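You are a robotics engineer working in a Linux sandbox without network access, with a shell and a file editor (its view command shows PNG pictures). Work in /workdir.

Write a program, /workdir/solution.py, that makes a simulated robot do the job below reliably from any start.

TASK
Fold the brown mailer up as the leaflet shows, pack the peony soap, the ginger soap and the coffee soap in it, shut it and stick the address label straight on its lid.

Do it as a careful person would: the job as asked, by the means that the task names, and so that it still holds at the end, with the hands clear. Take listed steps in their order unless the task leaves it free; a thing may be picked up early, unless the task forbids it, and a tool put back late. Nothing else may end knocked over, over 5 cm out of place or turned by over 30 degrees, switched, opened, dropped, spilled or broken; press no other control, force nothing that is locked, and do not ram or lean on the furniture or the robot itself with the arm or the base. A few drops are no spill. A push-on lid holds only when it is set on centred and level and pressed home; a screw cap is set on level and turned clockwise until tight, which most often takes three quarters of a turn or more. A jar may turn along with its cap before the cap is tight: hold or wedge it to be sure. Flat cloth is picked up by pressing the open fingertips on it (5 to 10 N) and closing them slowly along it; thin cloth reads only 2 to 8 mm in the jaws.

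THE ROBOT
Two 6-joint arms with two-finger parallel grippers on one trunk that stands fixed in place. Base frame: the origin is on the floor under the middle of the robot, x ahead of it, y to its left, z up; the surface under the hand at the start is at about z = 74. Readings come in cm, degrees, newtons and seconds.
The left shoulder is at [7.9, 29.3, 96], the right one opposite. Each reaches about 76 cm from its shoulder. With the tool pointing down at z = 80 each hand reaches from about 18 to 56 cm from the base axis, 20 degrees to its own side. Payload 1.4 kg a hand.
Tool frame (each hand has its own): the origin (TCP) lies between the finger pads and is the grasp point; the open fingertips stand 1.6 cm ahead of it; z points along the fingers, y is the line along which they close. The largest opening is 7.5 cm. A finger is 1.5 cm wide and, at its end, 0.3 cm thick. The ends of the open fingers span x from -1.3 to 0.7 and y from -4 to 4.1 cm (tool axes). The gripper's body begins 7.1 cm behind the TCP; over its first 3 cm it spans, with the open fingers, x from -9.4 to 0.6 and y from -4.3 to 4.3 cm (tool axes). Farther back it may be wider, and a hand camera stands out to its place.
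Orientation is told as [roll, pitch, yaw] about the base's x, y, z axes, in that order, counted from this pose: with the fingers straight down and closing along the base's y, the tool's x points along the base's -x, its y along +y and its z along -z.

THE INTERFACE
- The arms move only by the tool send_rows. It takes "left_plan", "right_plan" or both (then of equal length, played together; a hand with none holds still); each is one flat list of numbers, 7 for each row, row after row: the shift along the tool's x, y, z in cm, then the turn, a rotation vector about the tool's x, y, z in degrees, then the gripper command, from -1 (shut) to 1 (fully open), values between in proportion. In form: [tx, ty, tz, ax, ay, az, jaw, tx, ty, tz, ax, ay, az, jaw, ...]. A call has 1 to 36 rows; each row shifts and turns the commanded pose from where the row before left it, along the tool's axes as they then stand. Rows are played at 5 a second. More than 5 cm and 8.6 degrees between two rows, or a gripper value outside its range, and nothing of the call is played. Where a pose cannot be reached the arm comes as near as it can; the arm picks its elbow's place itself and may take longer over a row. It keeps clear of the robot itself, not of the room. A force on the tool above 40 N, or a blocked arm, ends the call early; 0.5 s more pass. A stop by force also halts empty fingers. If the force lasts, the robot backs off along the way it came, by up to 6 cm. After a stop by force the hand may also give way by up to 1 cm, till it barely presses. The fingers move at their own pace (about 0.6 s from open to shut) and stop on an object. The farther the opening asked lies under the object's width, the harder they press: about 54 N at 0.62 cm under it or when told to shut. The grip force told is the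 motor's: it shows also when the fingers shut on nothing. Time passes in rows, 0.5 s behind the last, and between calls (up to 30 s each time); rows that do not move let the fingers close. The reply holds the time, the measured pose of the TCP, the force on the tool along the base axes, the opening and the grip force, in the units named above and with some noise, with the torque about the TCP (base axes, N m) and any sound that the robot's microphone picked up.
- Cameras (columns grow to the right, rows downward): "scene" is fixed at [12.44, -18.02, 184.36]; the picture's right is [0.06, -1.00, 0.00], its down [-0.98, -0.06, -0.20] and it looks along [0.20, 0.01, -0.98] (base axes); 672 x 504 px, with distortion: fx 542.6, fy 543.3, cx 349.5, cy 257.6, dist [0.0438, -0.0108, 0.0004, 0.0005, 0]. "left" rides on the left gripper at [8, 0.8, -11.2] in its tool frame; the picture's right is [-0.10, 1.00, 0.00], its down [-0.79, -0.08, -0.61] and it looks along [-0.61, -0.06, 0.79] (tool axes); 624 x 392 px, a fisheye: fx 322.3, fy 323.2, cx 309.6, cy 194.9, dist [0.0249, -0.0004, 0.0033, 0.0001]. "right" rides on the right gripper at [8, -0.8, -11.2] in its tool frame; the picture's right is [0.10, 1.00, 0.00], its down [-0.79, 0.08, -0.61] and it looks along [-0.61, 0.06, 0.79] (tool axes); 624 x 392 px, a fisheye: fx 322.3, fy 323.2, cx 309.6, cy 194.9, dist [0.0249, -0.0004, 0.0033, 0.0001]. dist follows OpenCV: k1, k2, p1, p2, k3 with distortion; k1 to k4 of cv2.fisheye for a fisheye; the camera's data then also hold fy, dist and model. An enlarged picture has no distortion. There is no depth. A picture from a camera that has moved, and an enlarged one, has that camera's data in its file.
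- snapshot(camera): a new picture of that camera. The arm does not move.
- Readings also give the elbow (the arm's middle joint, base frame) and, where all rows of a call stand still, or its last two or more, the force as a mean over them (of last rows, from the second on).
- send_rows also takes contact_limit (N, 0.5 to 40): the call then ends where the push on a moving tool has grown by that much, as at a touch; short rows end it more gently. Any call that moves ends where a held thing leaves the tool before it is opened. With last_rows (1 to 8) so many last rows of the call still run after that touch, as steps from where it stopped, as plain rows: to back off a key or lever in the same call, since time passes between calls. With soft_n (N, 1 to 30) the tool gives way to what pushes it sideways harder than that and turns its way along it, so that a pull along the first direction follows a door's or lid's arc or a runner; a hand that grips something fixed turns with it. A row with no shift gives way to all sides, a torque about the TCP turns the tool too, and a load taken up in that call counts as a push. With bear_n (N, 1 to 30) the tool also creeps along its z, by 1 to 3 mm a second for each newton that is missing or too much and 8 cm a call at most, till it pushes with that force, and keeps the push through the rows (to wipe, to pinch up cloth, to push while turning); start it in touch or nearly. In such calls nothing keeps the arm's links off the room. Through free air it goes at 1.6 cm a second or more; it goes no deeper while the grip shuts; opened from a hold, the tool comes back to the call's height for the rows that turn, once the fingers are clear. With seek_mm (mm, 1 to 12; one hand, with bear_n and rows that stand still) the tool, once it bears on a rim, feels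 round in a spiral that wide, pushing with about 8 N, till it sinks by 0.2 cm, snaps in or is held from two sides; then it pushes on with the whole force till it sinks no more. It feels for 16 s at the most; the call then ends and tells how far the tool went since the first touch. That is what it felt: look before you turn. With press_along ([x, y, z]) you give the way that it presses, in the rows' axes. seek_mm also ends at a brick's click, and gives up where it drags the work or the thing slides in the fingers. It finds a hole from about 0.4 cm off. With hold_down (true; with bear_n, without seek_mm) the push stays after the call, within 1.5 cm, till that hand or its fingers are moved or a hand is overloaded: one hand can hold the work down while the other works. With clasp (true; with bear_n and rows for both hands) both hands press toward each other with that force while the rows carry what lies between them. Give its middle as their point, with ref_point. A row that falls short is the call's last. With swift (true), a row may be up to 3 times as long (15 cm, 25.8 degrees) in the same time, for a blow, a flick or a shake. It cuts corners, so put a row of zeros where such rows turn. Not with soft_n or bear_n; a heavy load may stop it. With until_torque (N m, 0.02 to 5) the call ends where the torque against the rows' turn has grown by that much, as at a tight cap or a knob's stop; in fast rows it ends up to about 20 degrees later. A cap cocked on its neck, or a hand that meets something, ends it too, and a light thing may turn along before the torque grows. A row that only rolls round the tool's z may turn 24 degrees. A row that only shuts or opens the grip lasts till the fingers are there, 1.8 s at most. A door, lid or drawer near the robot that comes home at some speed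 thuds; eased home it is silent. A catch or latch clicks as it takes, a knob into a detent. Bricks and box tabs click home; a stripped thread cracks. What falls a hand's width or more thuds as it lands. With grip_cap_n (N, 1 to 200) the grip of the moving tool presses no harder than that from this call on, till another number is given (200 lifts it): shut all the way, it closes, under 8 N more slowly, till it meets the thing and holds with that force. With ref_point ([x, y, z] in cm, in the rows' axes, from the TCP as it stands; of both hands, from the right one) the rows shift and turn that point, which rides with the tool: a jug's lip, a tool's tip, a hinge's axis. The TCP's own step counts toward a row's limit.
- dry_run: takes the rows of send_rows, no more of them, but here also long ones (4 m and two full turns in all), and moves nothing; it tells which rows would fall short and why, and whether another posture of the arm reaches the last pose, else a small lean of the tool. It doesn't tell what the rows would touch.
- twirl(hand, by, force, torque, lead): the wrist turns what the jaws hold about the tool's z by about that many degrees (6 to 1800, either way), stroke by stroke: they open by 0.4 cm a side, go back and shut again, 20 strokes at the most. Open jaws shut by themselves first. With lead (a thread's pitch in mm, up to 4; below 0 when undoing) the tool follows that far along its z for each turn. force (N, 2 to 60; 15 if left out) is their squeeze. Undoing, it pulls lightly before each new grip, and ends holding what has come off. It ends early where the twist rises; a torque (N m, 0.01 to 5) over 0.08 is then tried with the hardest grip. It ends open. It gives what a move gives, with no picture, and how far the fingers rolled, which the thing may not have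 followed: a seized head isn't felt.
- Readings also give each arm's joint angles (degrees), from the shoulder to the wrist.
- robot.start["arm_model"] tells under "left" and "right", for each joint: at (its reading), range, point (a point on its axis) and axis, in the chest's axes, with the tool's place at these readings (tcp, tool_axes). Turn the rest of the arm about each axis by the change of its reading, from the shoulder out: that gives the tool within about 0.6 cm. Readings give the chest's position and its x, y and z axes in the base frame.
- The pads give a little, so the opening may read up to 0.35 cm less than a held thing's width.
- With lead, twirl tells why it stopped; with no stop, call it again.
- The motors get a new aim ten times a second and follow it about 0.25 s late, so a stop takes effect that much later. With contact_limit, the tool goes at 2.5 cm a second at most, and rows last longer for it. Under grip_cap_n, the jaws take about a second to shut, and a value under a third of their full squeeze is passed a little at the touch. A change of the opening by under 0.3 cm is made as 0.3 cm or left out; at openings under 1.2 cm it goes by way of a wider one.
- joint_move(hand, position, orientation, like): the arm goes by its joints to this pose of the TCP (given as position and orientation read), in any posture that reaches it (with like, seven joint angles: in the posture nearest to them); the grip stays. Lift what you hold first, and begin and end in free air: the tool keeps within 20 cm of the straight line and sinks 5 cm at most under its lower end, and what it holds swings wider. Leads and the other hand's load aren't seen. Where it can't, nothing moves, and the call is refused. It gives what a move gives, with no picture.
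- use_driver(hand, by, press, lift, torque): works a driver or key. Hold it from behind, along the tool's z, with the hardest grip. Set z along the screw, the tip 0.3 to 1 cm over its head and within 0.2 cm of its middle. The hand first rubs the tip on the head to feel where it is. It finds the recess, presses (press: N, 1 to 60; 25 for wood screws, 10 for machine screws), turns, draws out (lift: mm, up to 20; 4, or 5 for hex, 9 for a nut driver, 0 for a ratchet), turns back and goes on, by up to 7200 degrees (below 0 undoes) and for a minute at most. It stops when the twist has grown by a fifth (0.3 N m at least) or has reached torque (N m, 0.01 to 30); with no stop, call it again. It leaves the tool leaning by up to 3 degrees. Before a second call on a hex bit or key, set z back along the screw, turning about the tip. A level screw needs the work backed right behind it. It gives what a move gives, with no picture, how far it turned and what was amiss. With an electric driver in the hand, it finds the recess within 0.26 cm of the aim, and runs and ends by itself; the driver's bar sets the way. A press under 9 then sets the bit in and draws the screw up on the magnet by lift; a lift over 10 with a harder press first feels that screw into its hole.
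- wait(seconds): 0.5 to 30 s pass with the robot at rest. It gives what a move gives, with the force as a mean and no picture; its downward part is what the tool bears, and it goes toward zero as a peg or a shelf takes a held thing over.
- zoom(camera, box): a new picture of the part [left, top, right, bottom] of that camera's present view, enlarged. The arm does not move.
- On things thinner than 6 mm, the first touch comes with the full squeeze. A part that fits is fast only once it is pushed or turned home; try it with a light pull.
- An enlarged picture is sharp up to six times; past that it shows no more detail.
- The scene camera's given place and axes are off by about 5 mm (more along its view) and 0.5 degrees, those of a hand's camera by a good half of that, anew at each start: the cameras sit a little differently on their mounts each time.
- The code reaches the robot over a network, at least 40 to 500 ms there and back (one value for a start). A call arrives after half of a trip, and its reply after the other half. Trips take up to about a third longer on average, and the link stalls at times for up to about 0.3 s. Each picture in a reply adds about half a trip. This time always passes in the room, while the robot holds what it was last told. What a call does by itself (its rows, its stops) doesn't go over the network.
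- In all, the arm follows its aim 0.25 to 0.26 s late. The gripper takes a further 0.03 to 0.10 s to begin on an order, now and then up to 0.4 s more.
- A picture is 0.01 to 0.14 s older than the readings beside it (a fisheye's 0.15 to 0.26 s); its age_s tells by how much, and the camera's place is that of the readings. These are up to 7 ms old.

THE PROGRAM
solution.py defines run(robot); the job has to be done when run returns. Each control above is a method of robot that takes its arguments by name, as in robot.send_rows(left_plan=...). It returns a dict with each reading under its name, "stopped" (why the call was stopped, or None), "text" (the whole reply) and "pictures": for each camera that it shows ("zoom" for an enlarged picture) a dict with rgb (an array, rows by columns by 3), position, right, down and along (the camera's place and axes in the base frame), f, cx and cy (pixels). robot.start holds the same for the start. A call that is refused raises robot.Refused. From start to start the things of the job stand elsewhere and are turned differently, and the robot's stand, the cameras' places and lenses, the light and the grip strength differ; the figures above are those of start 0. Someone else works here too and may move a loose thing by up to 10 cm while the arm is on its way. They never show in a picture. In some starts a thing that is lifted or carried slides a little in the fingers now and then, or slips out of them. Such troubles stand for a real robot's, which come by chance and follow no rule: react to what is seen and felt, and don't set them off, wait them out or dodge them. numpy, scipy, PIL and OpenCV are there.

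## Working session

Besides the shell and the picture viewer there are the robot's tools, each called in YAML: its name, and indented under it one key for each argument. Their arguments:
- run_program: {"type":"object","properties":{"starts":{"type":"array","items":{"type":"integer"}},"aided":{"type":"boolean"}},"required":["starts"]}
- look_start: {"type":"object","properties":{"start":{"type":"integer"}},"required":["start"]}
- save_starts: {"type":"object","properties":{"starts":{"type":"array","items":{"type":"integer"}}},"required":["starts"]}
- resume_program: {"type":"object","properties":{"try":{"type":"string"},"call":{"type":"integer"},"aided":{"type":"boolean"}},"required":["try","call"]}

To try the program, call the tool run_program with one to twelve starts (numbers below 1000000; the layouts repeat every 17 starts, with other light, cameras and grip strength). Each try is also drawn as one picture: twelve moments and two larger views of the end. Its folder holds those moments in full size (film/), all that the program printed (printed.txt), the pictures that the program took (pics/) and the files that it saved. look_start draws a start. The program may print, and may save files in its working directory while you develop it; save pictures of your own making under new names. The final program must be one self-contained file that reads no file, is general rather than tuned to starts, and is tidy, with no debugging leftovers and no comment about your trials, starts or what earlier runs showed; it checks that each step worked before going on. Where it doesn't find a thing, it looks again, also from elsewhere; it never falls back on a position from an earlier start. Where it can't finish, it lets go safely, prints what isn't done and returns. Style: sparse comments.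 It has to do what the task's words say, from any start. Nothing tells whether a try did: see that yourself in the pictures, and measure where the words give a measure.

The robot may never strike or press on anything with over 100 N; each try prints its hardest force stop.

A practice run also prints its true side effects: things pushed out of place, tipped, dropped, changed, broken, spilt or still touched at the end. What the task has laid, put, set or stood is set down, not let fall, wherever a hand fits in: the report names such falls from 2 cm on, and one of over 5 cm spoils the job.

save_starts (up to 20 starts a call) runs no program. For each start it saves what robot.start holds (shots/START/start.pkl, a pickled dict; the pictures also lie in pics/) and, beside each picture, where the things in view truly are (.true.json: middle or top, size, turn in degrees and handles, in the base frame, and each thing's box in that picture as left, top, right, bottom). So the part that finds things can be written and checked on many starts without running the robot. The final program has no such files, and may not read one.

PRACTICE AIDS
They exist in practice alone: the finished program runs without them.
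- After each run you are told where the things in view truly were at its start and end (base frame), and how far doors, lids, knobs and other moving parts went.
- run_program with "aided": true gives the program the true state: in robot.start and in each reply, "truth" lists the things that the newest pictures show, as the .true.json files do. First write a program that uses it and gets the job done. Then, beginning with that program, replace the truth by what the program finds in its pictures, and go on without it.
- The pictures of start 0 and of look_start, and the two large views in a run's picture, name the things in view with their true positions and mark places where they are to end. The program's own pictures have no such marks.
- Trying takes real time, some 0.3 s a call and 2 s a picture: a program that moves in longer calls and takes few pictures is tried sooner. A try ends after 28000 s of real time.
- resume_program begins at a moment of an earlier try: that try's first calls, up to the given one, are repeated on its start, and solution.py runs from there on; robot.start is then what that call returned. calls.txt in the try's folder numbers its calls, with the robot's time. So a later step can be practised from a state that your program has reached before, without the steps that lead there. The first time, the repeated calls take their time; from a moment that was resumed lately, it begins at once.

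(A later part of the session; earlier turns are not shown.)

run_program:
  starts: [0,1,2,3,4,5,6,7,8]
  aided: true

```text
start 0: the program ran to its end; ended at 11 s after 10 calls; force stops 0; side effects: none; picture: runs/073_start0/film.png
truly, at the start (base frame, cm): brown mailer middle [45.0, -3.6, 74.1], turned -120.0 degrees; peony soap middle [26.4, 17.3, 75.0], turned 1.0 degrees; brown mailer inside top [45.4, -3.8, 74.3], turned -120.0 degrees; ginger soap middle [38.5, 25.2, 75.0], turned -83.0 degrees; coffee soap middle [50.2, 24.1, 75.0], turned 161.0 degrees; address label middle [28.6, -42.6, 81.6], turned -104.0 degrees; brown mailer left front ear middle [43.8, 12.4, 74.1], turned to -0.0 degrees (shut 90.0, open 0.0); brown mailer right front ear middle [30.5, -10.3, 74.1], turned to -0.0 degrees (shut 90.0, open 0.0); brown mailer right wall top middle [35.9, -19.1, 74.1], turned to 0.0 degrees (shut 90.0, open 0.0); brown mailer right outer wall middle [37.8, -15.9, 74.1], turned to -0.0 degrees (shut 90.0, open 0.0); brown mailer front wall middle [37.0, 1.1, 74.1], turned to 0.0 degrees (shut 90.0, open 0.0); brown mailer right inner wall middle [34.0, -22.3, 74.1], turned to 0.0 degrees (shut 90.0, open 0.0); brown mailer left outer wall middle [52.3, 8.7, 74.1], turned to -0.0 degrees (shut 90.0, open 0.0); brown mailer left wall top middle [54.1, 11.9, 74.1], turned to 0.0 degrees (shut 90.0, open 0.0); brown mailer left inner wall middle [56.0, 15.1, 74.1], turned to 0.0 degrees (shut 90.0, open 0.0); brown mailer right back ear middle [46.3, -19.6, 74.1], turned to 0.0 degrees (shut 90.0, open 0.0)
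truly, at the end (base frame, cm): brown mailer middle [45.0, -3.6, 74.1], turned -120.0 degrees; peony soap middle [26.4, 17.3, 75.0], turned 1.0 degrees; brown mailer inside top [45.4, -3.8, 74.3], turned -120.0 degrees; ginger soap middle [38.5, 25.2, 75.0], turned -83.0 degrees; coffee soap middle [50.2, 24.1, 75.0], turned 161.0 degrees; address label middle [28.6, -42.6, 81.6], turned -104.0 degrees; label feeder middle [33.7, -43.9, 77.7], turned -104.0 degrees; foot bung middle [38.5, -55.5, 75.7], turned -90.0 degrees; foot bung middle [48.0, -55.5, 75.7], turned -90.0 degrees; foot bung middle [29.0, -55.5, 75.7], turned -90.0 degrees; mould pipe middle [38.5, -65.0, 79.5], turned 0.0 degrees; mould pipe middle [48.0, -65.0, 79.5], turned 0.0 degrees; mould pipe middle [29.0, -65.0, 79.5], turned 0.0 degrees; leaflet middle [67.9, -47.5, 87.3], turned -90.0 degrees; brown mailer right inner wall middle [34.0, -22.3, 74.1], turned to 0.0 degrees (shut 90.0, open 0.0); brown mailer right wall top middle [35.9, -19.1, 74.1], turned to 0.0 degrees (shut 90.0, open 0.0)
truly, parts that move: brown mailer left front ear turns from 90 (shut) to 0 (open) degrees: -0 at the start, -0 to -0 on the way, -0 at the end; brown mailer right front ear turns from 90 (shut) to 0 (open) degrees: -0 at the start, -0 to -0 on the way, -0 at the end; brown mailer right wall top turns from 90 (shut) to 0 (open) degrees: 0 at the start, 0 to 0 on the way, 0 at the end; brown mailer right outer wall turns from 90 (shut) to 0 (open) degrees: -0 at the start, -0 to -0 on the way, -0 at the end; brown mailer front wall turns from 90 (shut) to 0 (open) degrees: 0 at the start, 0 to 0 on the way, 0 at the end; brown mailer right inner wall turns from 90 (shut) to 0 (open) degrees: 0 at the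 start, 0 to 0 on the way, 0 at the end; brown mailer left outer wall turns from 90 (shut) to 0 (open) degrees: -0 at the start, -0 to -0 on the way, -0 at the end; brown mailer left wall top turns from 90 (shut) to 0 (open) degrees: 0 at the start, 0 to 0 on the way, 0 at the end
wall 2061 2091

start 1: the program ran to its end; ended at 8 s after 10 calls; force stops 0; side effects: none; picture: runs/073_start1/film.png
truly, at the start (base frame, cm): brown mailer middle [46.1, -0.1, 74.1], turned -91.0 degrees; peony soap middle [30.3, 29.5, 75.0], turned -85.0 degrees; brown mailer inside top [46.5, -0.2, 74.3], turned -91.0 degrees; ginger soap middle [38.9, 29.1, 75.0], turned -59.0 degrees; coffee soap middle [65.8, 25.4, 75.0], turned 155.0 degrees; address label middle [48.2, -31.2, 81.6], turned -115.0 degrees; brown mailer left front ear middle [37.0, 13.1, 74.1], turned to -0.0 degrees (shut 90.0, open 0.0); brown mailer left inner wall middle [46.3, 21.5, 74.1], turned to 0.0 degrees (shut 90.0, open 0.0); brown mailer left wall top middle [46.2, 17.8, 74.1], turned to 0.0 degrees (shut 90.0, open 0.0); brown mailer front wall middle [36.8, -0.1, 74.1], turned to 0.0 degrees (shut 90.0, open 0.0); brown mailer right front ear middle [36.8, -13.2, 74.1], turned to -0.0 degrees (shut 90.0, open 0.0); brown mailer left outer wall middle [46.2, 14.1, 74.1], turned to -0.0 degrees (shut 90.0, open 0.0); brown mailer right outer wall middle [45.9, -14.4, 74.1], turned to -0.0 degrees (shut 90.0, open 0.0); brown mailer right wall top middle [45.9, -18.1, 74.1], turned to 0.0 degrees (shut 90.0, open 0.0); brown mailer left back ear middle [55.4, 12.9, 74.1], turned to 0.0 degrees (shut 90.0, open 0.0); brown mailer right inner wall middle [45.9, -21.8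, 74.1], turned to 0.0 degrees (shut 90.0, open 0.0)
truly, at the end (base frame, cm): brown mailer middle [46.1, -0.1, 74.1], turned -91.0 degrees; peony soap middle [30.3, 29.5, 75.0], turned -85.0 degrees; ginger soap middle [38.9, 29.1, 75.0], turned -59.0 degrees; coffee soap middle [65.8, 25.4, 75.0], turned 155.0 degrees; address label middle [48.2, -31.2, 81.6], turned -115.0 degrees; foot bung middle [43.5, -50.5, 75.7], turned -90.0 degrees; foot bung middle [34.0, -50.5, 75.7], turned -90.0 degrees; mould pipe middle [43.5, -60.0, 79.5], turned 0.0 degrees; mould pipe middle [34.0, -60.0, 79.5], turned 0.0 degrees; foot bung middle [53.0, -50.5, 75.7], turned -90.0 degrees; label feeder middle [53.0, -33.4, 77.7], turned -115.0 degrees; mould pipe middle [53.0, -60.0, 79.5], turned 0.0 degrees; brown mailer left inner wall middle [46.3, 21.5, 74.1], turned to 0.0 degrees (shut 90.0, open 0.0); brown mailer right inner wall middle [45.9, -21.8, 74.1], turned to 0.0 degrees (shut 90.0, open 0.0); brown mailer left wall top middle [46.2, 17.8, 74.1], turned to 0.0 degrees (shut 90.0, open 0.0); brown mailer right wall top middle [45.9, -18.1, 74.1], turned to 0.0 degrees (shut 90.0, open 0.0)
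truly, parts that move: brown mailer left front ear turns from 90 (shut) to 0 (open) degrees: -0 at the start, -0 to -0 on the way, -0 at the end; brown mailer left inner wall turns from 90 (shut) to 0 (open) degrees: 0 at the start, 0 to 0 on the way, 0 at the end; brown mailer left wall top turns from 90 (shut) to 0 (open) degrees: 0 at the start, 0 to 0 on the way, 0 at the end; brown mailer front wall turns from 90 (shut) to 0 (open) degrees: 0 at the start, 0 to 0 on the way, 0 at the end; brown mailer right front ear turns from 90 (shut) to 0 (open) degrees: -0 at the start, -0 to -0 on the way, -0 at the end; brown mailer left outer wall turns from 90 (shut) to 0 (open) degrees: -0 at the start, -0 to -0 on the way, -0 at the end; brown mailer right outer wall turns from 90 (shut) to 0 (open) degrees: -0 at the start, -0 to -0 on the way, -0 at the end; brown mailer right wall top turns from 90 (shut) to 0 (open) degrees: 0 at the start, 0 to 0 on the way, 0 at the end
wall 2101 2126

start 2: the program ran to its end; ended at 14 s after 10 calls; force stops 0; side effects: none; picture: runs/073_start2/film.png
truly, at the start (base frame, cm): brown mailer middle [51.0, 20.3, 74.1], turned 159.0 degrees; peony soap middle [29.4, 47.1, 75.0], turned 10.0 degrees; brown mailer inside top [50.9, 19.9, 74.3], turned 159.0 degrees; ginger soap middle [42.0, 44.5, 75.0], turned -93.0 degrees; coffee soap middle [52.7, 40.6, 75.0], turned 83.0 degrees; address label middle [38.8, -21.5, 81.6], turned -90.0 degrees; brown mailer right lid wing middle [32.9, 7.6, 74.1], turned to 0.0 degrees (shut 90.0, open 0.0); brown mailer right back ear middle [35.4, 16.6, 74.1], turned to 0.0 degrees (shut 90.0, open 0.0); brown mailer tuck flap middle [41.1, -5.0, 74.1],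 turned to -0.0 degrees (shut 90.0, open 0.0); brown mailer lid middle [44.3, 3.1, 74.1], turned to -0.0 degrees (shut 90.0, open 0.0); brown mailer right inner wall middle [30.8, 28.2, 74.1], turned to 0.0 degrees (shut 90.0, open 0.0); brown mailer right front ear middle [42.1, 33.6, 74.1], turned to -0.0 degrees (shut 90.0, open 0.0); brown mailer right wall top middle [34.3, 26.9, 74.1], turned to 0.0 degrees (shut 90.0, open 0.0); brown mailer right outer wall middle [37.7, 25.5, 74.1], turned to -0.0 degrees (shut 90.0, open 0.0); brown mailer back wall middle [47.6, 11.6, 74.1], turned to -0.0 degrees (shut 90.0, open 0.0); label feeder middle [44.1, -21.5, 77.7], turned -90.0 degrees
truly, at the end (base frame, cm): brown mailer middle [51.0, 20.3, 74.1], turned 159.0 degrees; peony soap middle [29.4, 47.1, 75.0], turned 10.0 degrees; brown mailer inside top [50.9, 19.9, 74.3], turned 159.0 degrees; ginger soap middle [42.0, 44.5, 75.0], turned -93.0 degrees; coffee soap middle [52.7, 40.6, 75.0], turned 83.0 degrees; address label middle [38.8, -21.5, 81.6], turned -90.0 degrees; mould pipe middle [43.5, -45.0, 79.5], turned 0.0 degrees; mould pipe middle [34.0, -45.0, 79.5], turned 0.0 degrees; mould pipe middle [53.0, -45.0, 79.5], turned 0.0 degrees; foot bung middle [43.5, -35.5, 75.7], turned -90.0 degrees; foot bung middle [34.0, -35.5, 75.7], turned -90.0 degrees; foot bung middle [53.0, -35.5, 75.7], turned -90.0 degrees; brown mailer right front ear middle [42.1, 33.6, 74.1], turned to -0.0 degrees (shut 90.0, open 0.0); pull knob middle [31.5, -60.0, 75.1], turned 0.0 degrees; pipe yoke middle [40.5, -66.0, 74.5], turned -90.0 degrees; brown mailer right inner wall middle [30.8, 28.2, 74.1], turned to 0.0 degrees (shut 90.0, open 0.0)
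truly, parts that move: brown mailer right lid wing turns from 90 (shut) to 0 (open) degrees: 0 at the start, 0 to 0 on the way, 0 at the end; brown mailer right back ear turns from 90 (shut) to 0 (open) degrees: 0 at the start, 0 to 0 on the way, 0 at the end; brown mailer tuck flap turns from 90 (shut) to 0 (open) degrees: -0 at the start, -0 to -0 on the way, -0 at the end; brown mailer lid turns from 90 (shut) to 0 (open) degrees: -0 at the start, -0 to -0 on the way, -0 at the end; brown mailer right inner wall turns from 90 (shut) to 0 (open) degrees: 0 at the start, 0 to 0 on the way, 0 at the end; brown mailer right front ear turns from 90 (shut) to 0 (open) degrees: -0 at the start, -0 to -0 on the way, -0 at the end; brown mailer right wall top turns from 90 (shut) to 0 (open) degrees: 0 at the start, 0 to 0 on the way, 0 at the end; brown mailer right outer wall turns from 90 (shut) to 0 (open) degrees: -0 at the start, -0 to -0 on the way, -0 at the end
wall 2106 2137

start 3: the program ran to its end; ended at 9 s after 10 calls; force stops 0; side effects: none; picture: runs/073_start3/film.png
truly, at the start (base frame, cm): brown mailer middle [41.8, 7.2, 74.1], turned -102.0 degrees; peony soap middle [40.3, 41.7, 75.0], turned -148.0 degrees; brown mailer inside top [42.2, 7.1, 74.3], turned -102.0 degrees; ginger soap middle [63.7, 36.7, 75.0], turned 29.0 degrees; coffee soap middle [35.3, 30.9, 75.0], turned -54.0 degrees; address label middle [38.8, -25.7, 81.6], turned -98.0 degrees; brown mailer right front ear middle [30.1, -3.8, 74.1], turned to -0.0 degrees (shut 90.0, open 0.0); brown mailer left front ear middle [35.6, 21.9, 74.1], turned to -0.0 degrees (shut 90.0, open 0.0); brown mailer right outer wall middle [38.9, -6.8, 74.1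], turned to -0.0 degrees (shut 90.0, open 0.0); brown mailer right wall top middle [38.1, -10.4, 74.1], turned to 0.0 degrees (shut 90.0, open 0.0); brown mailer front wall middle [32.8, 9.1, 74.1], turned to 0.0 degrees (shut 90.0, open 0.0); brown mailer right inner wall middle [37.3, -14.0, 74.1], turned to 0.0 degrees (shut 90.0, open 0.0); brown mailer left wall top middle [45.6, 24.7, 74.1], turned to 0.0 degrees (shut 90.0, open 0.0); brown mailer left outer wall middle [44.8, 21.1, 74.1], turned to -0.0 degrees (shut 90.0, open 0.0); brown mailer left inner wall middle [46.4, 28.3, 74.1], turned to 0.0 degrees (shut 90.0, open 0.0); brown mailer right back ear middle [48.1, -7.6, 74.1], turned to 0.0 degrees (shut 90.0, open 0.0)
truly, at the end (base frame, cm): brown mailer middle [41.8, 7.2, 74.1], turned -102.0 degrees; peony soap middle [40.3, 41.7, 75.0], turned -148.0 degrees; brown mailer inside top [42.2, 7.1, 74.3], turned -102.0 degrees; ginger soap middle [63.7, 36.7, 75.0], turned 29.0 degrees; coffee soap middle [35.3, 30.9, 75.0], turned -54.0 degrees; address label middle [38.8, -25.7, 81.6], turned -98.0 degrees; mould pipe middle [39.0, -50.0, 79.5], turned 0.0 degrees; mould pipe middle [48.5, -50.0, 79.5], turned 0.0 degrees; foot bung middle [39.0, -40.5, 75.7], turned -90.0 degrees; foot bung middle [48.5, -40.5, 75.7], turned -90.0 degrees; mould pipe middle [58.0, -50.0, 79.5], turned 0.0 degrees; label feeder middle [44.1, -26.4, 77.7], turned -98.0 degrees; foot bung middle [58.0, -40.5, 75.7], turned -90.0 degrees; pull knob middle [36.5, -65.0, 75.1], turned 0.0 degrees; brown mailer left inner wall middle [46.4, 28.3, 74.1], turned to 0.0 degrees (shut 90.0, open 0.0); brown mailer left wall top middle [45.6, 24.7, 74.1], turned to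 0.0 degrees (shut 90.0, open 0.0)
truly, parts that move: brown mailer right front ear turns from 90 (shut) to 0 (open) degrees: -0 at the start, -0 to -0 on the way, -0 at the end; brown mailer left front ear turns from 90 (shut) to 0 (open) degrees: -0 at the start, -0 to -0 on the way, -0 at the end; brown mailer right outer wall turns from 90 (shut) to 0 (open) degrees: -0 at the start, -0 to -0 on the way, -0 at the end; brown mailer right wall top turns from 90 (shut) to 0 (open) degrees: 0 at the start, 0 to 0 on the way, 0 at the end; brown mailer front wall turns from 90 (shut) to 0 (open) degrees: 0 at the start, 0 to 0 on the way, 0 at the end; brown mailer right inner wall turns from 90 (shut) to 0 (open) degrees: 0 at the start, 0 to 0 on the way, 0 at the end; brown mailer left wall top turns from 90 (shut) to 0 (open) degrees: 0 at the start, 0 to 0 on the way, 0 at the end; brown mailer left outer wall turns from 90 (shut) to 0 (open) degrees: -0 at the start, -0 to -0 on the way, -0 at the end
wall 2061 2089

start 4: the program ran to its end; ended at 9 s after 10 calls; force stops 0; side effects: none; picture: runs/073_start4/film.png
truly, at the start (base frame, cm): brown mailer middle [42.6, 8.1, 74.1], turned -72.0 degrees; peony soap middle [34.9, 39.2, 75.0], turned -101.0 degrees; brown mailer inside top [43.0, 8.3, 74.3], turned -72.0 degrees; ginger soap middle [45.6, 38.6, 75.0], turned 83.0 degrees; coffee soap middle [60.7, 37.3, 75.0], turned -105.0 degrees; address label middle [54.9, -25.2, 81.6], turned -90.0 degrees; brown mailer left inner wall middle [35.8, 28.7, 74.1], turned to 0.0 degrees (shut 90.0, open 0.0); brown mailer left wall top middle [36.9, 25.2, 74.1], turned to 0.0 degrees (shut 90.0, open 0.0); brown mailer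 front wall middle [33.8, 5.2, 74.1], turned to 0.0 degrees (shut 90.0, open 0.0); brown mailer left outer wall middle [38.1, 21.6, 74.1], turned to -0.0 degrees (shut 90.0, open 0.0); brown mailer left front ear middle [29.8, 17.7, 74.1], turned to -0.0 degrees (shut 90.0, open 0.0); brown mailer right front ear middle [38.1, -7.2, 74.1], turned to -0.0 degrees (shut 90.0, open 0.0); brown mailer left back ear middle [47.2, 23.5, 74.1], turned to 0.0 degrees (shut 90.0, open 0.0); brown mailer right outer wall middle [47.1, -5.4, 74.1], turned to -0.0 degrees (shut 90.0, open 0.0); brown mailer right wall top middle [48.3, -8.9, 74.1], turned to 0.0 degrees (shut 90.0, open 0.0); brown mailer left lid wing middle [56.3, 25.6, 74.1], turned to 0.0 degrees (shut 90.0, open 0.0)
truly, at the end (base frame, cm): brown mailer middle [42.6, 8.1, 74.1], turned -72.0 degrees; peony soap middle [34.9, 39.2, 75.0], turned -101.0 degrees; ginger soap middle [45.6, 38.6, 75.0], turned 83.0 degrees; coffee soap middle [60.7, 37.3, 75.0], turned -105.0 degrees; address label middle [54.9, -25.2, 81.6], turned -90.0 degrees; mould pipe middle [39.0, -50.0, 79.5], turned 0.0 degrees; mould pipe middle [48.5, -50.0, 79.5], turned 0.0 degrees; foot bung middle [39.0, -40.5, 75.7], turned -90.0 degrees; foot bung middle [48.5, -40.5, 75.7], turned -90.0 degrees; mould pipe middle [58.0, -50.0, 79.5], turned 0.0 degrees; brown mailer left inner wall middle [35.8, 28.7, 74.1], turned to 0.0 degrees (shut 90.0, open 0.0); foot bung middle [58.0, -40.5, 75.7], turned -90.0 degrees; pull knob middle [36.5, -65.0, 75.1], turned 0.0 degrees; brown mailer left wall top middle [36.9, 25.2, 74.1], turned to 0.0 degrees (shut 90.0, open 0.0); brown mailer left back ear middle [47.2, 23.5, 74.1],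 turned to 0.0 degrees (shut 90.0, open 0.0); brown mailer left outer wall middle [38.1, 21.6, 74.1], turned to -0.0 degrees (shut 90.0, open 0.0)
truly, parts that move: brown mailer left inner wall turns from 90 (shut) to 0 (open) degrees: 0 at the start, 0 to 0 on the way, 0 at the end; brown mailer left wall top turns from 90 (shut) to 0 (open) degrees: 0 at the start, 0 to 0 on the way, 0 at the end; brown mailer front wall turns from 90 (shut) to 0 (open) degrees: 0 at the start, 0 to 0 on the way, 0 at the end; brown mailer left outer wall turns from 90 (shut) to 0 (open) degrees: -0 at the start, -0 to -0 on the way, -0 at the end; brown mailer left front ear turns from 90 (shut) to 0 (open) degrees: -0 at the start, -0 to -0 on the way, -0 at the end; brown mailer right front ear turns from 90 (shut) to 0 (open) degrees: -0 at the start, -0 to -0 on the way, -0 at the end; brown mailer left back ear turns from 90 (shut) to 0 (open) degrees: 0 at the start, 0 to 0 on the way, 0 at the end; brown mailer right outer wall turns from 90 (shut) to 0 (open) degrees: -0 at the start, -0 to -0 on the way, -0 at the end
wall 2061 2089

start 5: the program ran to its end; ended at 9 s after 10 calls; force stops 0; side effects: none; picture: runs/073_start5/film.png
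truly, at the start (base frame, cm): brown mailer middle [31.9, 12.1, 74.1], turned -100.0 degrees; peony soap middle [26.1, 45.3, 75.0], turned 140.0 degrees; brown mailer inside top [32.3, 12.1, 74.3], turned -100.0 degrees; ginger soap middle [38.4, 46.3, 75.0], turned -93.0 degrees; coffee soap middle [53.7, 38.0, 75.0], turned -147.0 degrees; address label middle [30.2, -21.9, 81.6], turned -96.0 degrees; brown mailer right outer wall middle [29.4, -1.9, 74.1], turned to -0.0 degrees (shut 90.0, open 0.0); brown mailer right front ear middle [20.6, 0.8, 74.1], turned to -0.0 degrees (shut 90.0, open 0.0); brown mailer right wall top middle [28.7, -5.6, 74.1], turned to 0.0 degrees (shut 90.0, open 0.0); brown mailer right inner wall middle [28.1, -9.2, 74.1], turned to 0.0 degrees (shut 90.0, open 0.0); brown mailer right back ear middle [38.6, -2.4, 74.1], turned to 0.0 degrees (shut 90.0, open 0.0); brown mailer front wall middle [22.8, 13.8, 74.1], turned to 0.0 degrees (shut 90.0, open 0.0); brown mailer back wall middle [41.1, 10.5, 74.1], turned to -0.0 degrees (shut 90.0, open 0.0); brown mailer left inner wall middle [35.7, 33.4, 74.1], turned to 0.0 degrees (shut 90.0, open 0.0); brown mailer left wall top middle [35.1, 29.8, 74.1], turned to 0.0 degrees (shut 90.0, open 0.0); brown mailer right lid wing middle [47.9, -3.2, 74.1], turned to 0.0 degrees (shut 90.0, open 0.0)
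truly, at the end (base frame, cm): brown mailer middle [31.9, 12.1, 74.1], turned -100.0 degrees; peony soap middle [26.1, 45.3, 75.0], turned 140.0 degrees; brown mailer inside top [32.3, 12.1, 74.3], turned -100.0 degrees; ginger soap middle [38.4, 46.3, 75.0], turned -93.0 degrees; coffee soap middle [53.7, 38.0, 75.0], turned -147.0 degrees; address label middle [30.2, -21.9, 81.6], turned -96.0 degrees; mould pipe middle [38.5, -45.0, 79.5], turned 0.0 degrees; mould pipe middle [48.0, -45.0, 79.5], turned 0.0 degrees; mould pipe middle [29.0, -45.0, 79.5], turned 0.0 degrees; foot bung middle [38.5, -35.5, 75.7], turned -90.0 degrees; foot bung middle [48.0, -35.5, 75.7], turned -90.0 degrees; brown mailer left inner wall middle [35.7, 33.4, 74.1], turned to 0.0 degrees (shut 90.0, open 0.0); foot bung middle [29.0, -35.5, 75.7], turned -90.0 degrees; brown mailer left wall top middle [35.1, 29.8, 74.1], turned to 0.0 degrees (shut 90.0, open 0.0); pull knob middle [26.5, -60.0, 75.1], turned 0.0 degrees; brown mailer left outer wall middle [34.4, 26.1, 74.1], turned to -0.0 degrees (shut 90.0, open 0.0)
truly, parts that move: brown mailer right outer wall turns from 90 (shut) to 0 (open) degrees: -0 at the start, -0 to -0 on the way, -0 at the end; brown mailer right front ear turns from 90 (shut) to 0 (open) degrees: -0 at the start, -0 to -0 on the way, -0 at the end; brown mailer right wall top turns from 90 (shut) to 0 (open) degrees: 0 at the start, 0 to 0 on the way, 0 at the end; brown mailer right inner wall turns from 90 (shut) to 0 (open) degrees: 0 at the start, 0 to 0 on the way, 0 at the end; brown mailer right back ear turns from 90 (shut) to 0 (open) degrees: 0 at the start, 0 to 0 on the way, 0 at the end; brown mailer front wall turns from 90 (shut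) to 0 (open) degrees: 0 at the start, 0 to 0 on the way, 0 at the end; brown mailer back wall turns from 90 (shut) to 0 (open) degrees: -0 at the start, -0 to -0 on the way, -0 at the end; brown mailer left inner wall turns from 90 (shut) to 0 (open) degrees: 0 at the start, 0 to 0 on the way, 0 at the end
wall 2144 2165

start 6: the program ran to its end; ended at 9 s after 10 calls; force stops 0; side effects: none; picture: runs/073_start6/film.png
truly, at the start (base frame, cm): brown mailer middle [44.6, 1.8, 74.1], turned -101.0 degrees; peony soap middle [36.8, 26.9, 75.0], turned -116.0 degrees; brown mailer inside top [45.0, 1.8, 74.3], turned -101.0 degrees; ginger soap middle [47.1, 33.7, 75.0], turned -72.0 degrees; coffee soap middle [57.7, 28.0, 75.0], turned -156.0 degrees; address label middle [44.0, -31.9, 81.6], turned -94.0 degrees; brown mailer left front ear middle [38.1, 16.5, 74.1], turned to -0.0 degrees (shut 90.0, open 0.0); brown mailer right front ear middle [33.1, -9.3, 74.1], turned to -0.0 degrees (shut 90.0, open 0.0); brown mailer left inner wall middle [48.7, 23.1, 74.1], turned to 0.0 degrees (shut 90.0, open 0.0); brown mailer left wall top middle [48.0, 19.5, 74.1], turned to 0.0 degrees (shut 90.0, open 0.0); brown mailer left outer wall middle [47.3, 15.8, 74.1], turned to -0.0 degrees (shut 90.0, open 0.0); brown mailer front wall middle [35.5, 3.6, 74.1], turned to 0.0 degrees (shut 90.0, open 0.0); brown mailer right outer wall middle [41.9, -12.1, 74.1], turned to -0.0 degrees (shut 90.0, open 0.0); brown mailer right wall top middle [41.2, -15.8, 74.1], turned to 0.0 degrees (shut 90.0, open 0.0); brown mailer right inner wall middle [40.5, -19.4, 74.1], turned to 0.0 degrees (shut 90.0, open 0.0); brown mailer left back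 ear middle [56.1, 13.0, 74.1], turned to 0.0 degrees (shut 90.0, open 0.0)
truly, at the end (base frame, cm): brown mailer middle [44.6, 1.8, 74.1], turned -101.0 degrees; peony soap middle [36.8, 26.9, 75.0], turned -116.0 degrees; ginger soap middle [47.1, 33.7, 75.0], turned -72.0 degrees; coffee soap middle [57.7, 28.0, 75.0], turned -156.0 degrees; address label middle [44.0, -31.9, 81.6], turned -94.0 degrees; mould pipe middle [39.0, -55.0, 79.5], turned 0.0 degrees; foot bung middle [39.0, -45.5, 75.7], turned -90.0 degrees; mould pipe middle [48.5, -55.0, 79.5], turned 0.0 degrees; foot bung middle [48.5, -45.5, 75.7], turned -90.0 degrees; label feeder middle [49.3, -32.3, 77.7], turned -94.0 degrees; mould pipe middle [58.0, -55.0, 79.5], turned 0.0 degrees; foot bung middle [58.0, -45.5, 75.7], turned -90.0 degrees; pull knob middle [36.5, -70.0, 75.1], turned 0.0 degrees; brown mailer left inner wall middle [48.7, 23.1, 74.1], turned to 0.0 degrees (shut 90.0, open 0.0); brown mailer right inner wall middle [40.5, -19.4, 74.1], turned to 0.0 degrees (shut 90.0, open 0.0); brown mailer left wall top middle [48.0, 19.5, 74.1], turned to 0.0 degrees (shut 90.0, open 0.0)
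truly, parts that move: brown mailer left front ear turns from 90 (shut) to 0 (open) degrees: -0 at the start, -0 to -0 on the way, -0 at the end; brown mailer right front ear turns from 90 (shut) to 0 (open) degrees: -0 at the start, -0 to -0 on the way, -0 at the end; brown mailer left inner wall turns from 90 (shut) to 0 (open) degrees: 0 at the start, 0 to 0 on the way, 0 at the end; brown mailer left wall top turns from 90 (shut) to 0 (open) degrees: 0 at the start, 0 to 0 on the way, 0 at the end; brown mailer left outer wall turns from 90 (shut) to 0 (open) degrees: -0 at the start, -0 to -0 on the way, -0 at the end; brown mailer front wall turns from 90 (shut) to 0 (open) degrees: 0 at the start, 0 to 0 on the way, 0 at the end; brown mailer right outer wall turns from 90 (shut) to 0 (open) degrees: -0 at the start, -0 to -0 on the way, -0 at the end; brown mailer right wall top turns from 90 (shut) to 0 (open) degrees: 0 at the start, 0 to 0 on the way, 0 at the end
wall 2062 2091

start 7: the program ran to its end; ended at 13 s after 10 calls; force stops 0; side effects: none; picture: runs/073_start7/film.png
truly, at the start (base frame, cm): brown mailer middle [41.6, 1.4, 74.1], turned -86.0 degrees; peony soap middle [32.1, 31.6, 75.0], turned -152.0 degrees; brown mailer inside top [42.0, 1.4, 74.3], turned -86.0 degrees; ginger soap middle [64.1, 34.7, 75.0], turned 90.0 degrees; coffee soap middle [45.1, 31.7, 75.0], turned -13.0 degrees; address label middle [32.9, -31.5, 81.6], turned -106.0 degrees; foot bung middle [34.0, -45.5, 75.7], turned -90.0 degrees; label feeder middle [38.0, -32.9, 77.7], turned -106.0 degrees; mould pipe middle [34.0, -55.0, 79.5], turned 0.0 degrees; brown mailer left inner wall middle [40.0, 23.0, 74.1], turned to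 0.0 degrees (shut 90.0, open 0.0); brown mailer left wall top middle [40.2, 19.3, 74.1], turned to 0.0 degrees (shut 90.0, open 0.0); foot bung middle [43.5, -45.5, 75.7], turned -90.0 degrees; mould pipe middle [43.5, -55.0, 79.5], turned 0.0 degrees; brown mailer left front ear middle [31.5, 13.8, 74.1], turned to -0.0 degrees (shut 90.0, open 0.0); brown mailer left outer wall middle [40.5, 15.6, 74.1], turned to -0.0 degrees (shut 90.0, open 0.0); brown mailer left back ear middle [49.7, 15.2, 74.1], turned to 0.0 degrees (shut 90.0, open 0.0)
truly, at the end (base frame, cm): brown mailer middle [41.6, 1.4, 74.1], turned -86.0 degrees; peony soap middle [32.1, 31.6, 75.0], turned -152.0 degrees; brown mailer inside top [42.0, 1.4, 74.3], turned -86.0 degrees; ginger soap middle [64.1, 34.7, 75.0], turned 90.0 degrees; coffee soap middle [45.1, 31.7, 75.0], turned -13.0 degrees; address label middle [32.9, -31.5, 81.6], turned -106.0 degrees; mould pipe middle [43.5, -55.0, 79.5], turned 0.0 degrees; mould pipe middle [34.0, -55.0, 79.5], turned 0.0 degrees; foot bung middle [43.5, -45.5, 75.7], turned -90.0 degrees; foot bung middle [34.0, -45.5, 75.7], turned -90.0 degrees; label feeder middle [38.0, -32.9, 77.7], turned -106.0 degrees; mould pipe middle [53.0, -55.0, 79.5], turned 0.0 degrees; foot bung middle [53.0, -45.5, 75.7], turned -90.0 degrees; brown mailer left inner wall middle [40.0, 23.0, 74.1], turned to 0.0 degrees (shut 90.0, open 0.0); pull knob middle [31.5, -70.0, 75.1], turned 0.0 degrees; brown mailer right inner wall middle [43.2, -20.2, 74.1], turned to 0.0 degrees (shut 90.0, open 0.0)
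truly, parts that move: brown mailer left inner wall turns from 90 (shut) to 0 (open) degrees: 0 at the start, 0 to 0 on the way, 0 at the end; brown mailer left wall top turns from 90 (shut) to 0 (open) degrees: 0 at the start, 0 to 0 on the way, 0 at the end; brown mailer left front ear turns from 90 (shut) to 0 (open) degrees: -0 at the start, -0 to -0 on the way, -0 at the end; brown mailer left outer wall turns from 90 (shut) to 0 (open) degrees: -0 at the start, -0 to -0 on the way, -0 at the end; brown mailer left back ear turns from 90 (shut) to 0 (open) degrees: 0 at the start, 0 to 0 on the way, 0 at the end; brown mailer right wall top turns from 90 (shut) to 0 (open) degrees: 0 at the start, 0 to 0 on the way, 0 at the end; brown mailer right inner wall turns from 90 (shut) to 0 (open) degrees: 0 at the start, 0 to 0 on the way, 0 at the end; brown mailer right outer wall turns from 90 (shut) to 0 (open) degrees: -0 at the start, -0 to -0 on the way, -0 at the end
wall 2106 2137

start 8: the program ran to its end; ended at 13 s after 10 calls; force stops 0; side effects: none; picture: runs/073_start8/film.png
truly, at the start (base frame, cm): brown mailer middle [39.4, 5.7, 74.1], turned -99.0 degrees; peony soap middle [44.2, 40.5, 75.0], turned 66.0 degrees; brown mailer inside top [39.8, 5.6, 74.3], turned -99.0 degrees; ginger soap middle [57.9, 41.8, 75.0], turned -166.0 degrees; coffee soap middle [57.9, 31.6, 75.0], turned -27.0 degrees; address label middle [44.3, -26.5, 81.6], turned -109.0 degrees; mould pipe middle [39.0, -50.0, 79.5], turned 0.0 degrees; foot bung middle [39.0, -40.5, 75.7], turned -90.0 degrees; mould pipe middle [48.5, -50.0, 79.5], turned 0.0 degrees; foot bung middle [48.5, -40.5, 75.7], turned -90.0 degrees; label feeder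 middle [49.3, -28.3, 77.7], turned -109.0 degrees; brown mailer right inner wall middle [35.8, -15.7, 74.1], turned to 0.0 degrees (shut 90.0, open 0.0); pull knob middle [36.5, -65.0, 75.1], turned 0.0 degrees; mould pipe middle [58.0, -50.0, 79.5], turned 0.0 degrees; foot bung middle [58.0, -40.5, 75.7], turned -90.0 degrees; brown mailer right wall top middle [36.4, -12.0, 74.1], turned to 0.0 degrees (shut 90.0, open 0.0)
truly, at the end (base frame, cm): brown mailer middle [39.4, 5.7, 74.1], turned -99.0 degrees; peony soap middle [44.2, 40.5, 75.0], turned 66.0 degrees; brown mailer inside top [39.8, 5.6, 74.3], turned -99.0 degrees; ginger soap middle [57.9, 41.8, 75.0], turned -166.0 degrees; coffee soap middle [57.9, 31.6, 75.0], turned -27.0 degrees; address label middle [44.3, -26.5, 81.6], turned -109.0 degrees; mould pipe middle [39.0, -50.0, 79.5], turned 0.0 degrees; mould pipe middle [48.5, -50.0, 79.5], turned 0.0 degrees; foot bung middle [39.0, -40.5, 75.7], turned -90.0 degrees; foot bung middle [48.5, -40.5, 75.7], turned -90.0 degrees; mould pipe middle [58.0, -50.0, 79.5], turned 0.0 degrees; label feeder middle [49.3, -28.3, 77.7], turned -109.0 degrees; foot bung middle [58.0, -40.5, 75.7], turned -90.0 degrees; brown mailer left inner wall middle [43.0, 27.1, 74.1], turned to 0.0 degrees (shut 90.0, open 0.0); pull knob middle [36.5, -65.0, 75.1], turned 0.0 degrees; brown mailer left wall top middle [42.4, 23.4, 74.1], turned to 0.0 degrees (shut 90.0, open 0.0)
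truly, parts that move: brown mailer right inner wall turns from 90 (shut) to 0 (open) degrees: 0 at the start, 0 to 0 on the way, 0 at the end; brown mailer right wall top turns from 90 (shut) to 0 (open) degrees: 0 at the start, 0 to 0 on the way, 0 at the end; brown mailer left outer wall turns from 90 (shut) to 0 (open) degrees: -0 at the start, -0 to -0 on the way, -0 at the end; brown mailer left wall top turns from 90 (shut) to 0 (open) degrees: 0 at the start, 0 to 0 on the way, 0 at the end; brown mailer left front ear turns from 90 (shut) to 0 (open) degrees: -0 at the start, -0 to -0 on the way, -0 at the end; brown mailer left inner wall turns from 90 (shut) to 0 (open) degrees: 0 at the start, 0 to 0 on the way, 0 at the end; brown mailer right outer wall turns from 90 (shut) to 0 (open) degrees: -0 at the start, -0 to -0 on the way, -0 at the end; brown mailer left back ear turns from 90 (shut) to 0 (open) degrees: 0 at the start, 0 to 0 on the way, 0 at the end
wall 2108 2136
```

```bash
cd /workdir; grep wall runs/07[3-9]_*/printed.txt runs/08*/printed.txt | cut -c1-80
```

```text
runs/073_start0/printed.txt:wall 2061 2091
runs/073_start1/printed.txt:wall 2101 2126
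runs/073_start2/printed.txt:wall 2106 2137
runs/073_start3/printed.txt:wall 2061 2089
runs/073_start4/printed.txt:wall 2061 2089
runs/073_start5/printed.txt:wall 2144 2165
runs/073_start6/printed.txt:wall 2062 2091
runs/073_start7/printed.txt:wall 2106 2137
runs/073_start8/printed.txt:wall 2108 2136grep: runs/08*/printed.txt: No such file or directory
```

```bash
cd /workdir && ls && wc -l src/*.py dev.py exp/h.py && cat build.sh
```

```text
__pycache__
ana1.py
ana10.py
ana11.py
ana12.py
ana13.py
ana2.py
ana3.py
ana4.py
ana5.py
ana6.py
ana7.py
ana8.py
ana9.py
build.sh
dev.py
dry.py
exp
j_fold_inchworm.bak
lag.pkl
lg.py
maps.py
mont.py
off.py
pics
pnp.pkl
rect0.py
relook.py
runs
shots
solution.py
src
start0
t1.py
t10.py
t2.py
t3.py
t4.py
t5.py
t6.py
t7.py
t8.py
t9.py
tab.py
tq.py
  113 src/a_geom.py
   55 src/b_camera.py
  317 src/c_robot.py
  130 src/d_mailer.py
  265 src/e_track.py
   34 src/f_find.py
   97 src/h_job.py
  325 src/j_fold.py
  154 src/l_shut.py
   32 dev.py
   80 exp/h.py
 1602 total
#!/bin/bash
# build.sh exp/file.py [resume checkpoint] : sources + dev helpers + experiment -> solution.py
cd /workdir; cat src/[a-y]_*.py dev.py exp/h.py $1 > solution.py; python3 -m py_compile solution.py
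if [ -n "$2" ]; then echo $2 > resume.txt; else rm -f resume.txt; fi
```

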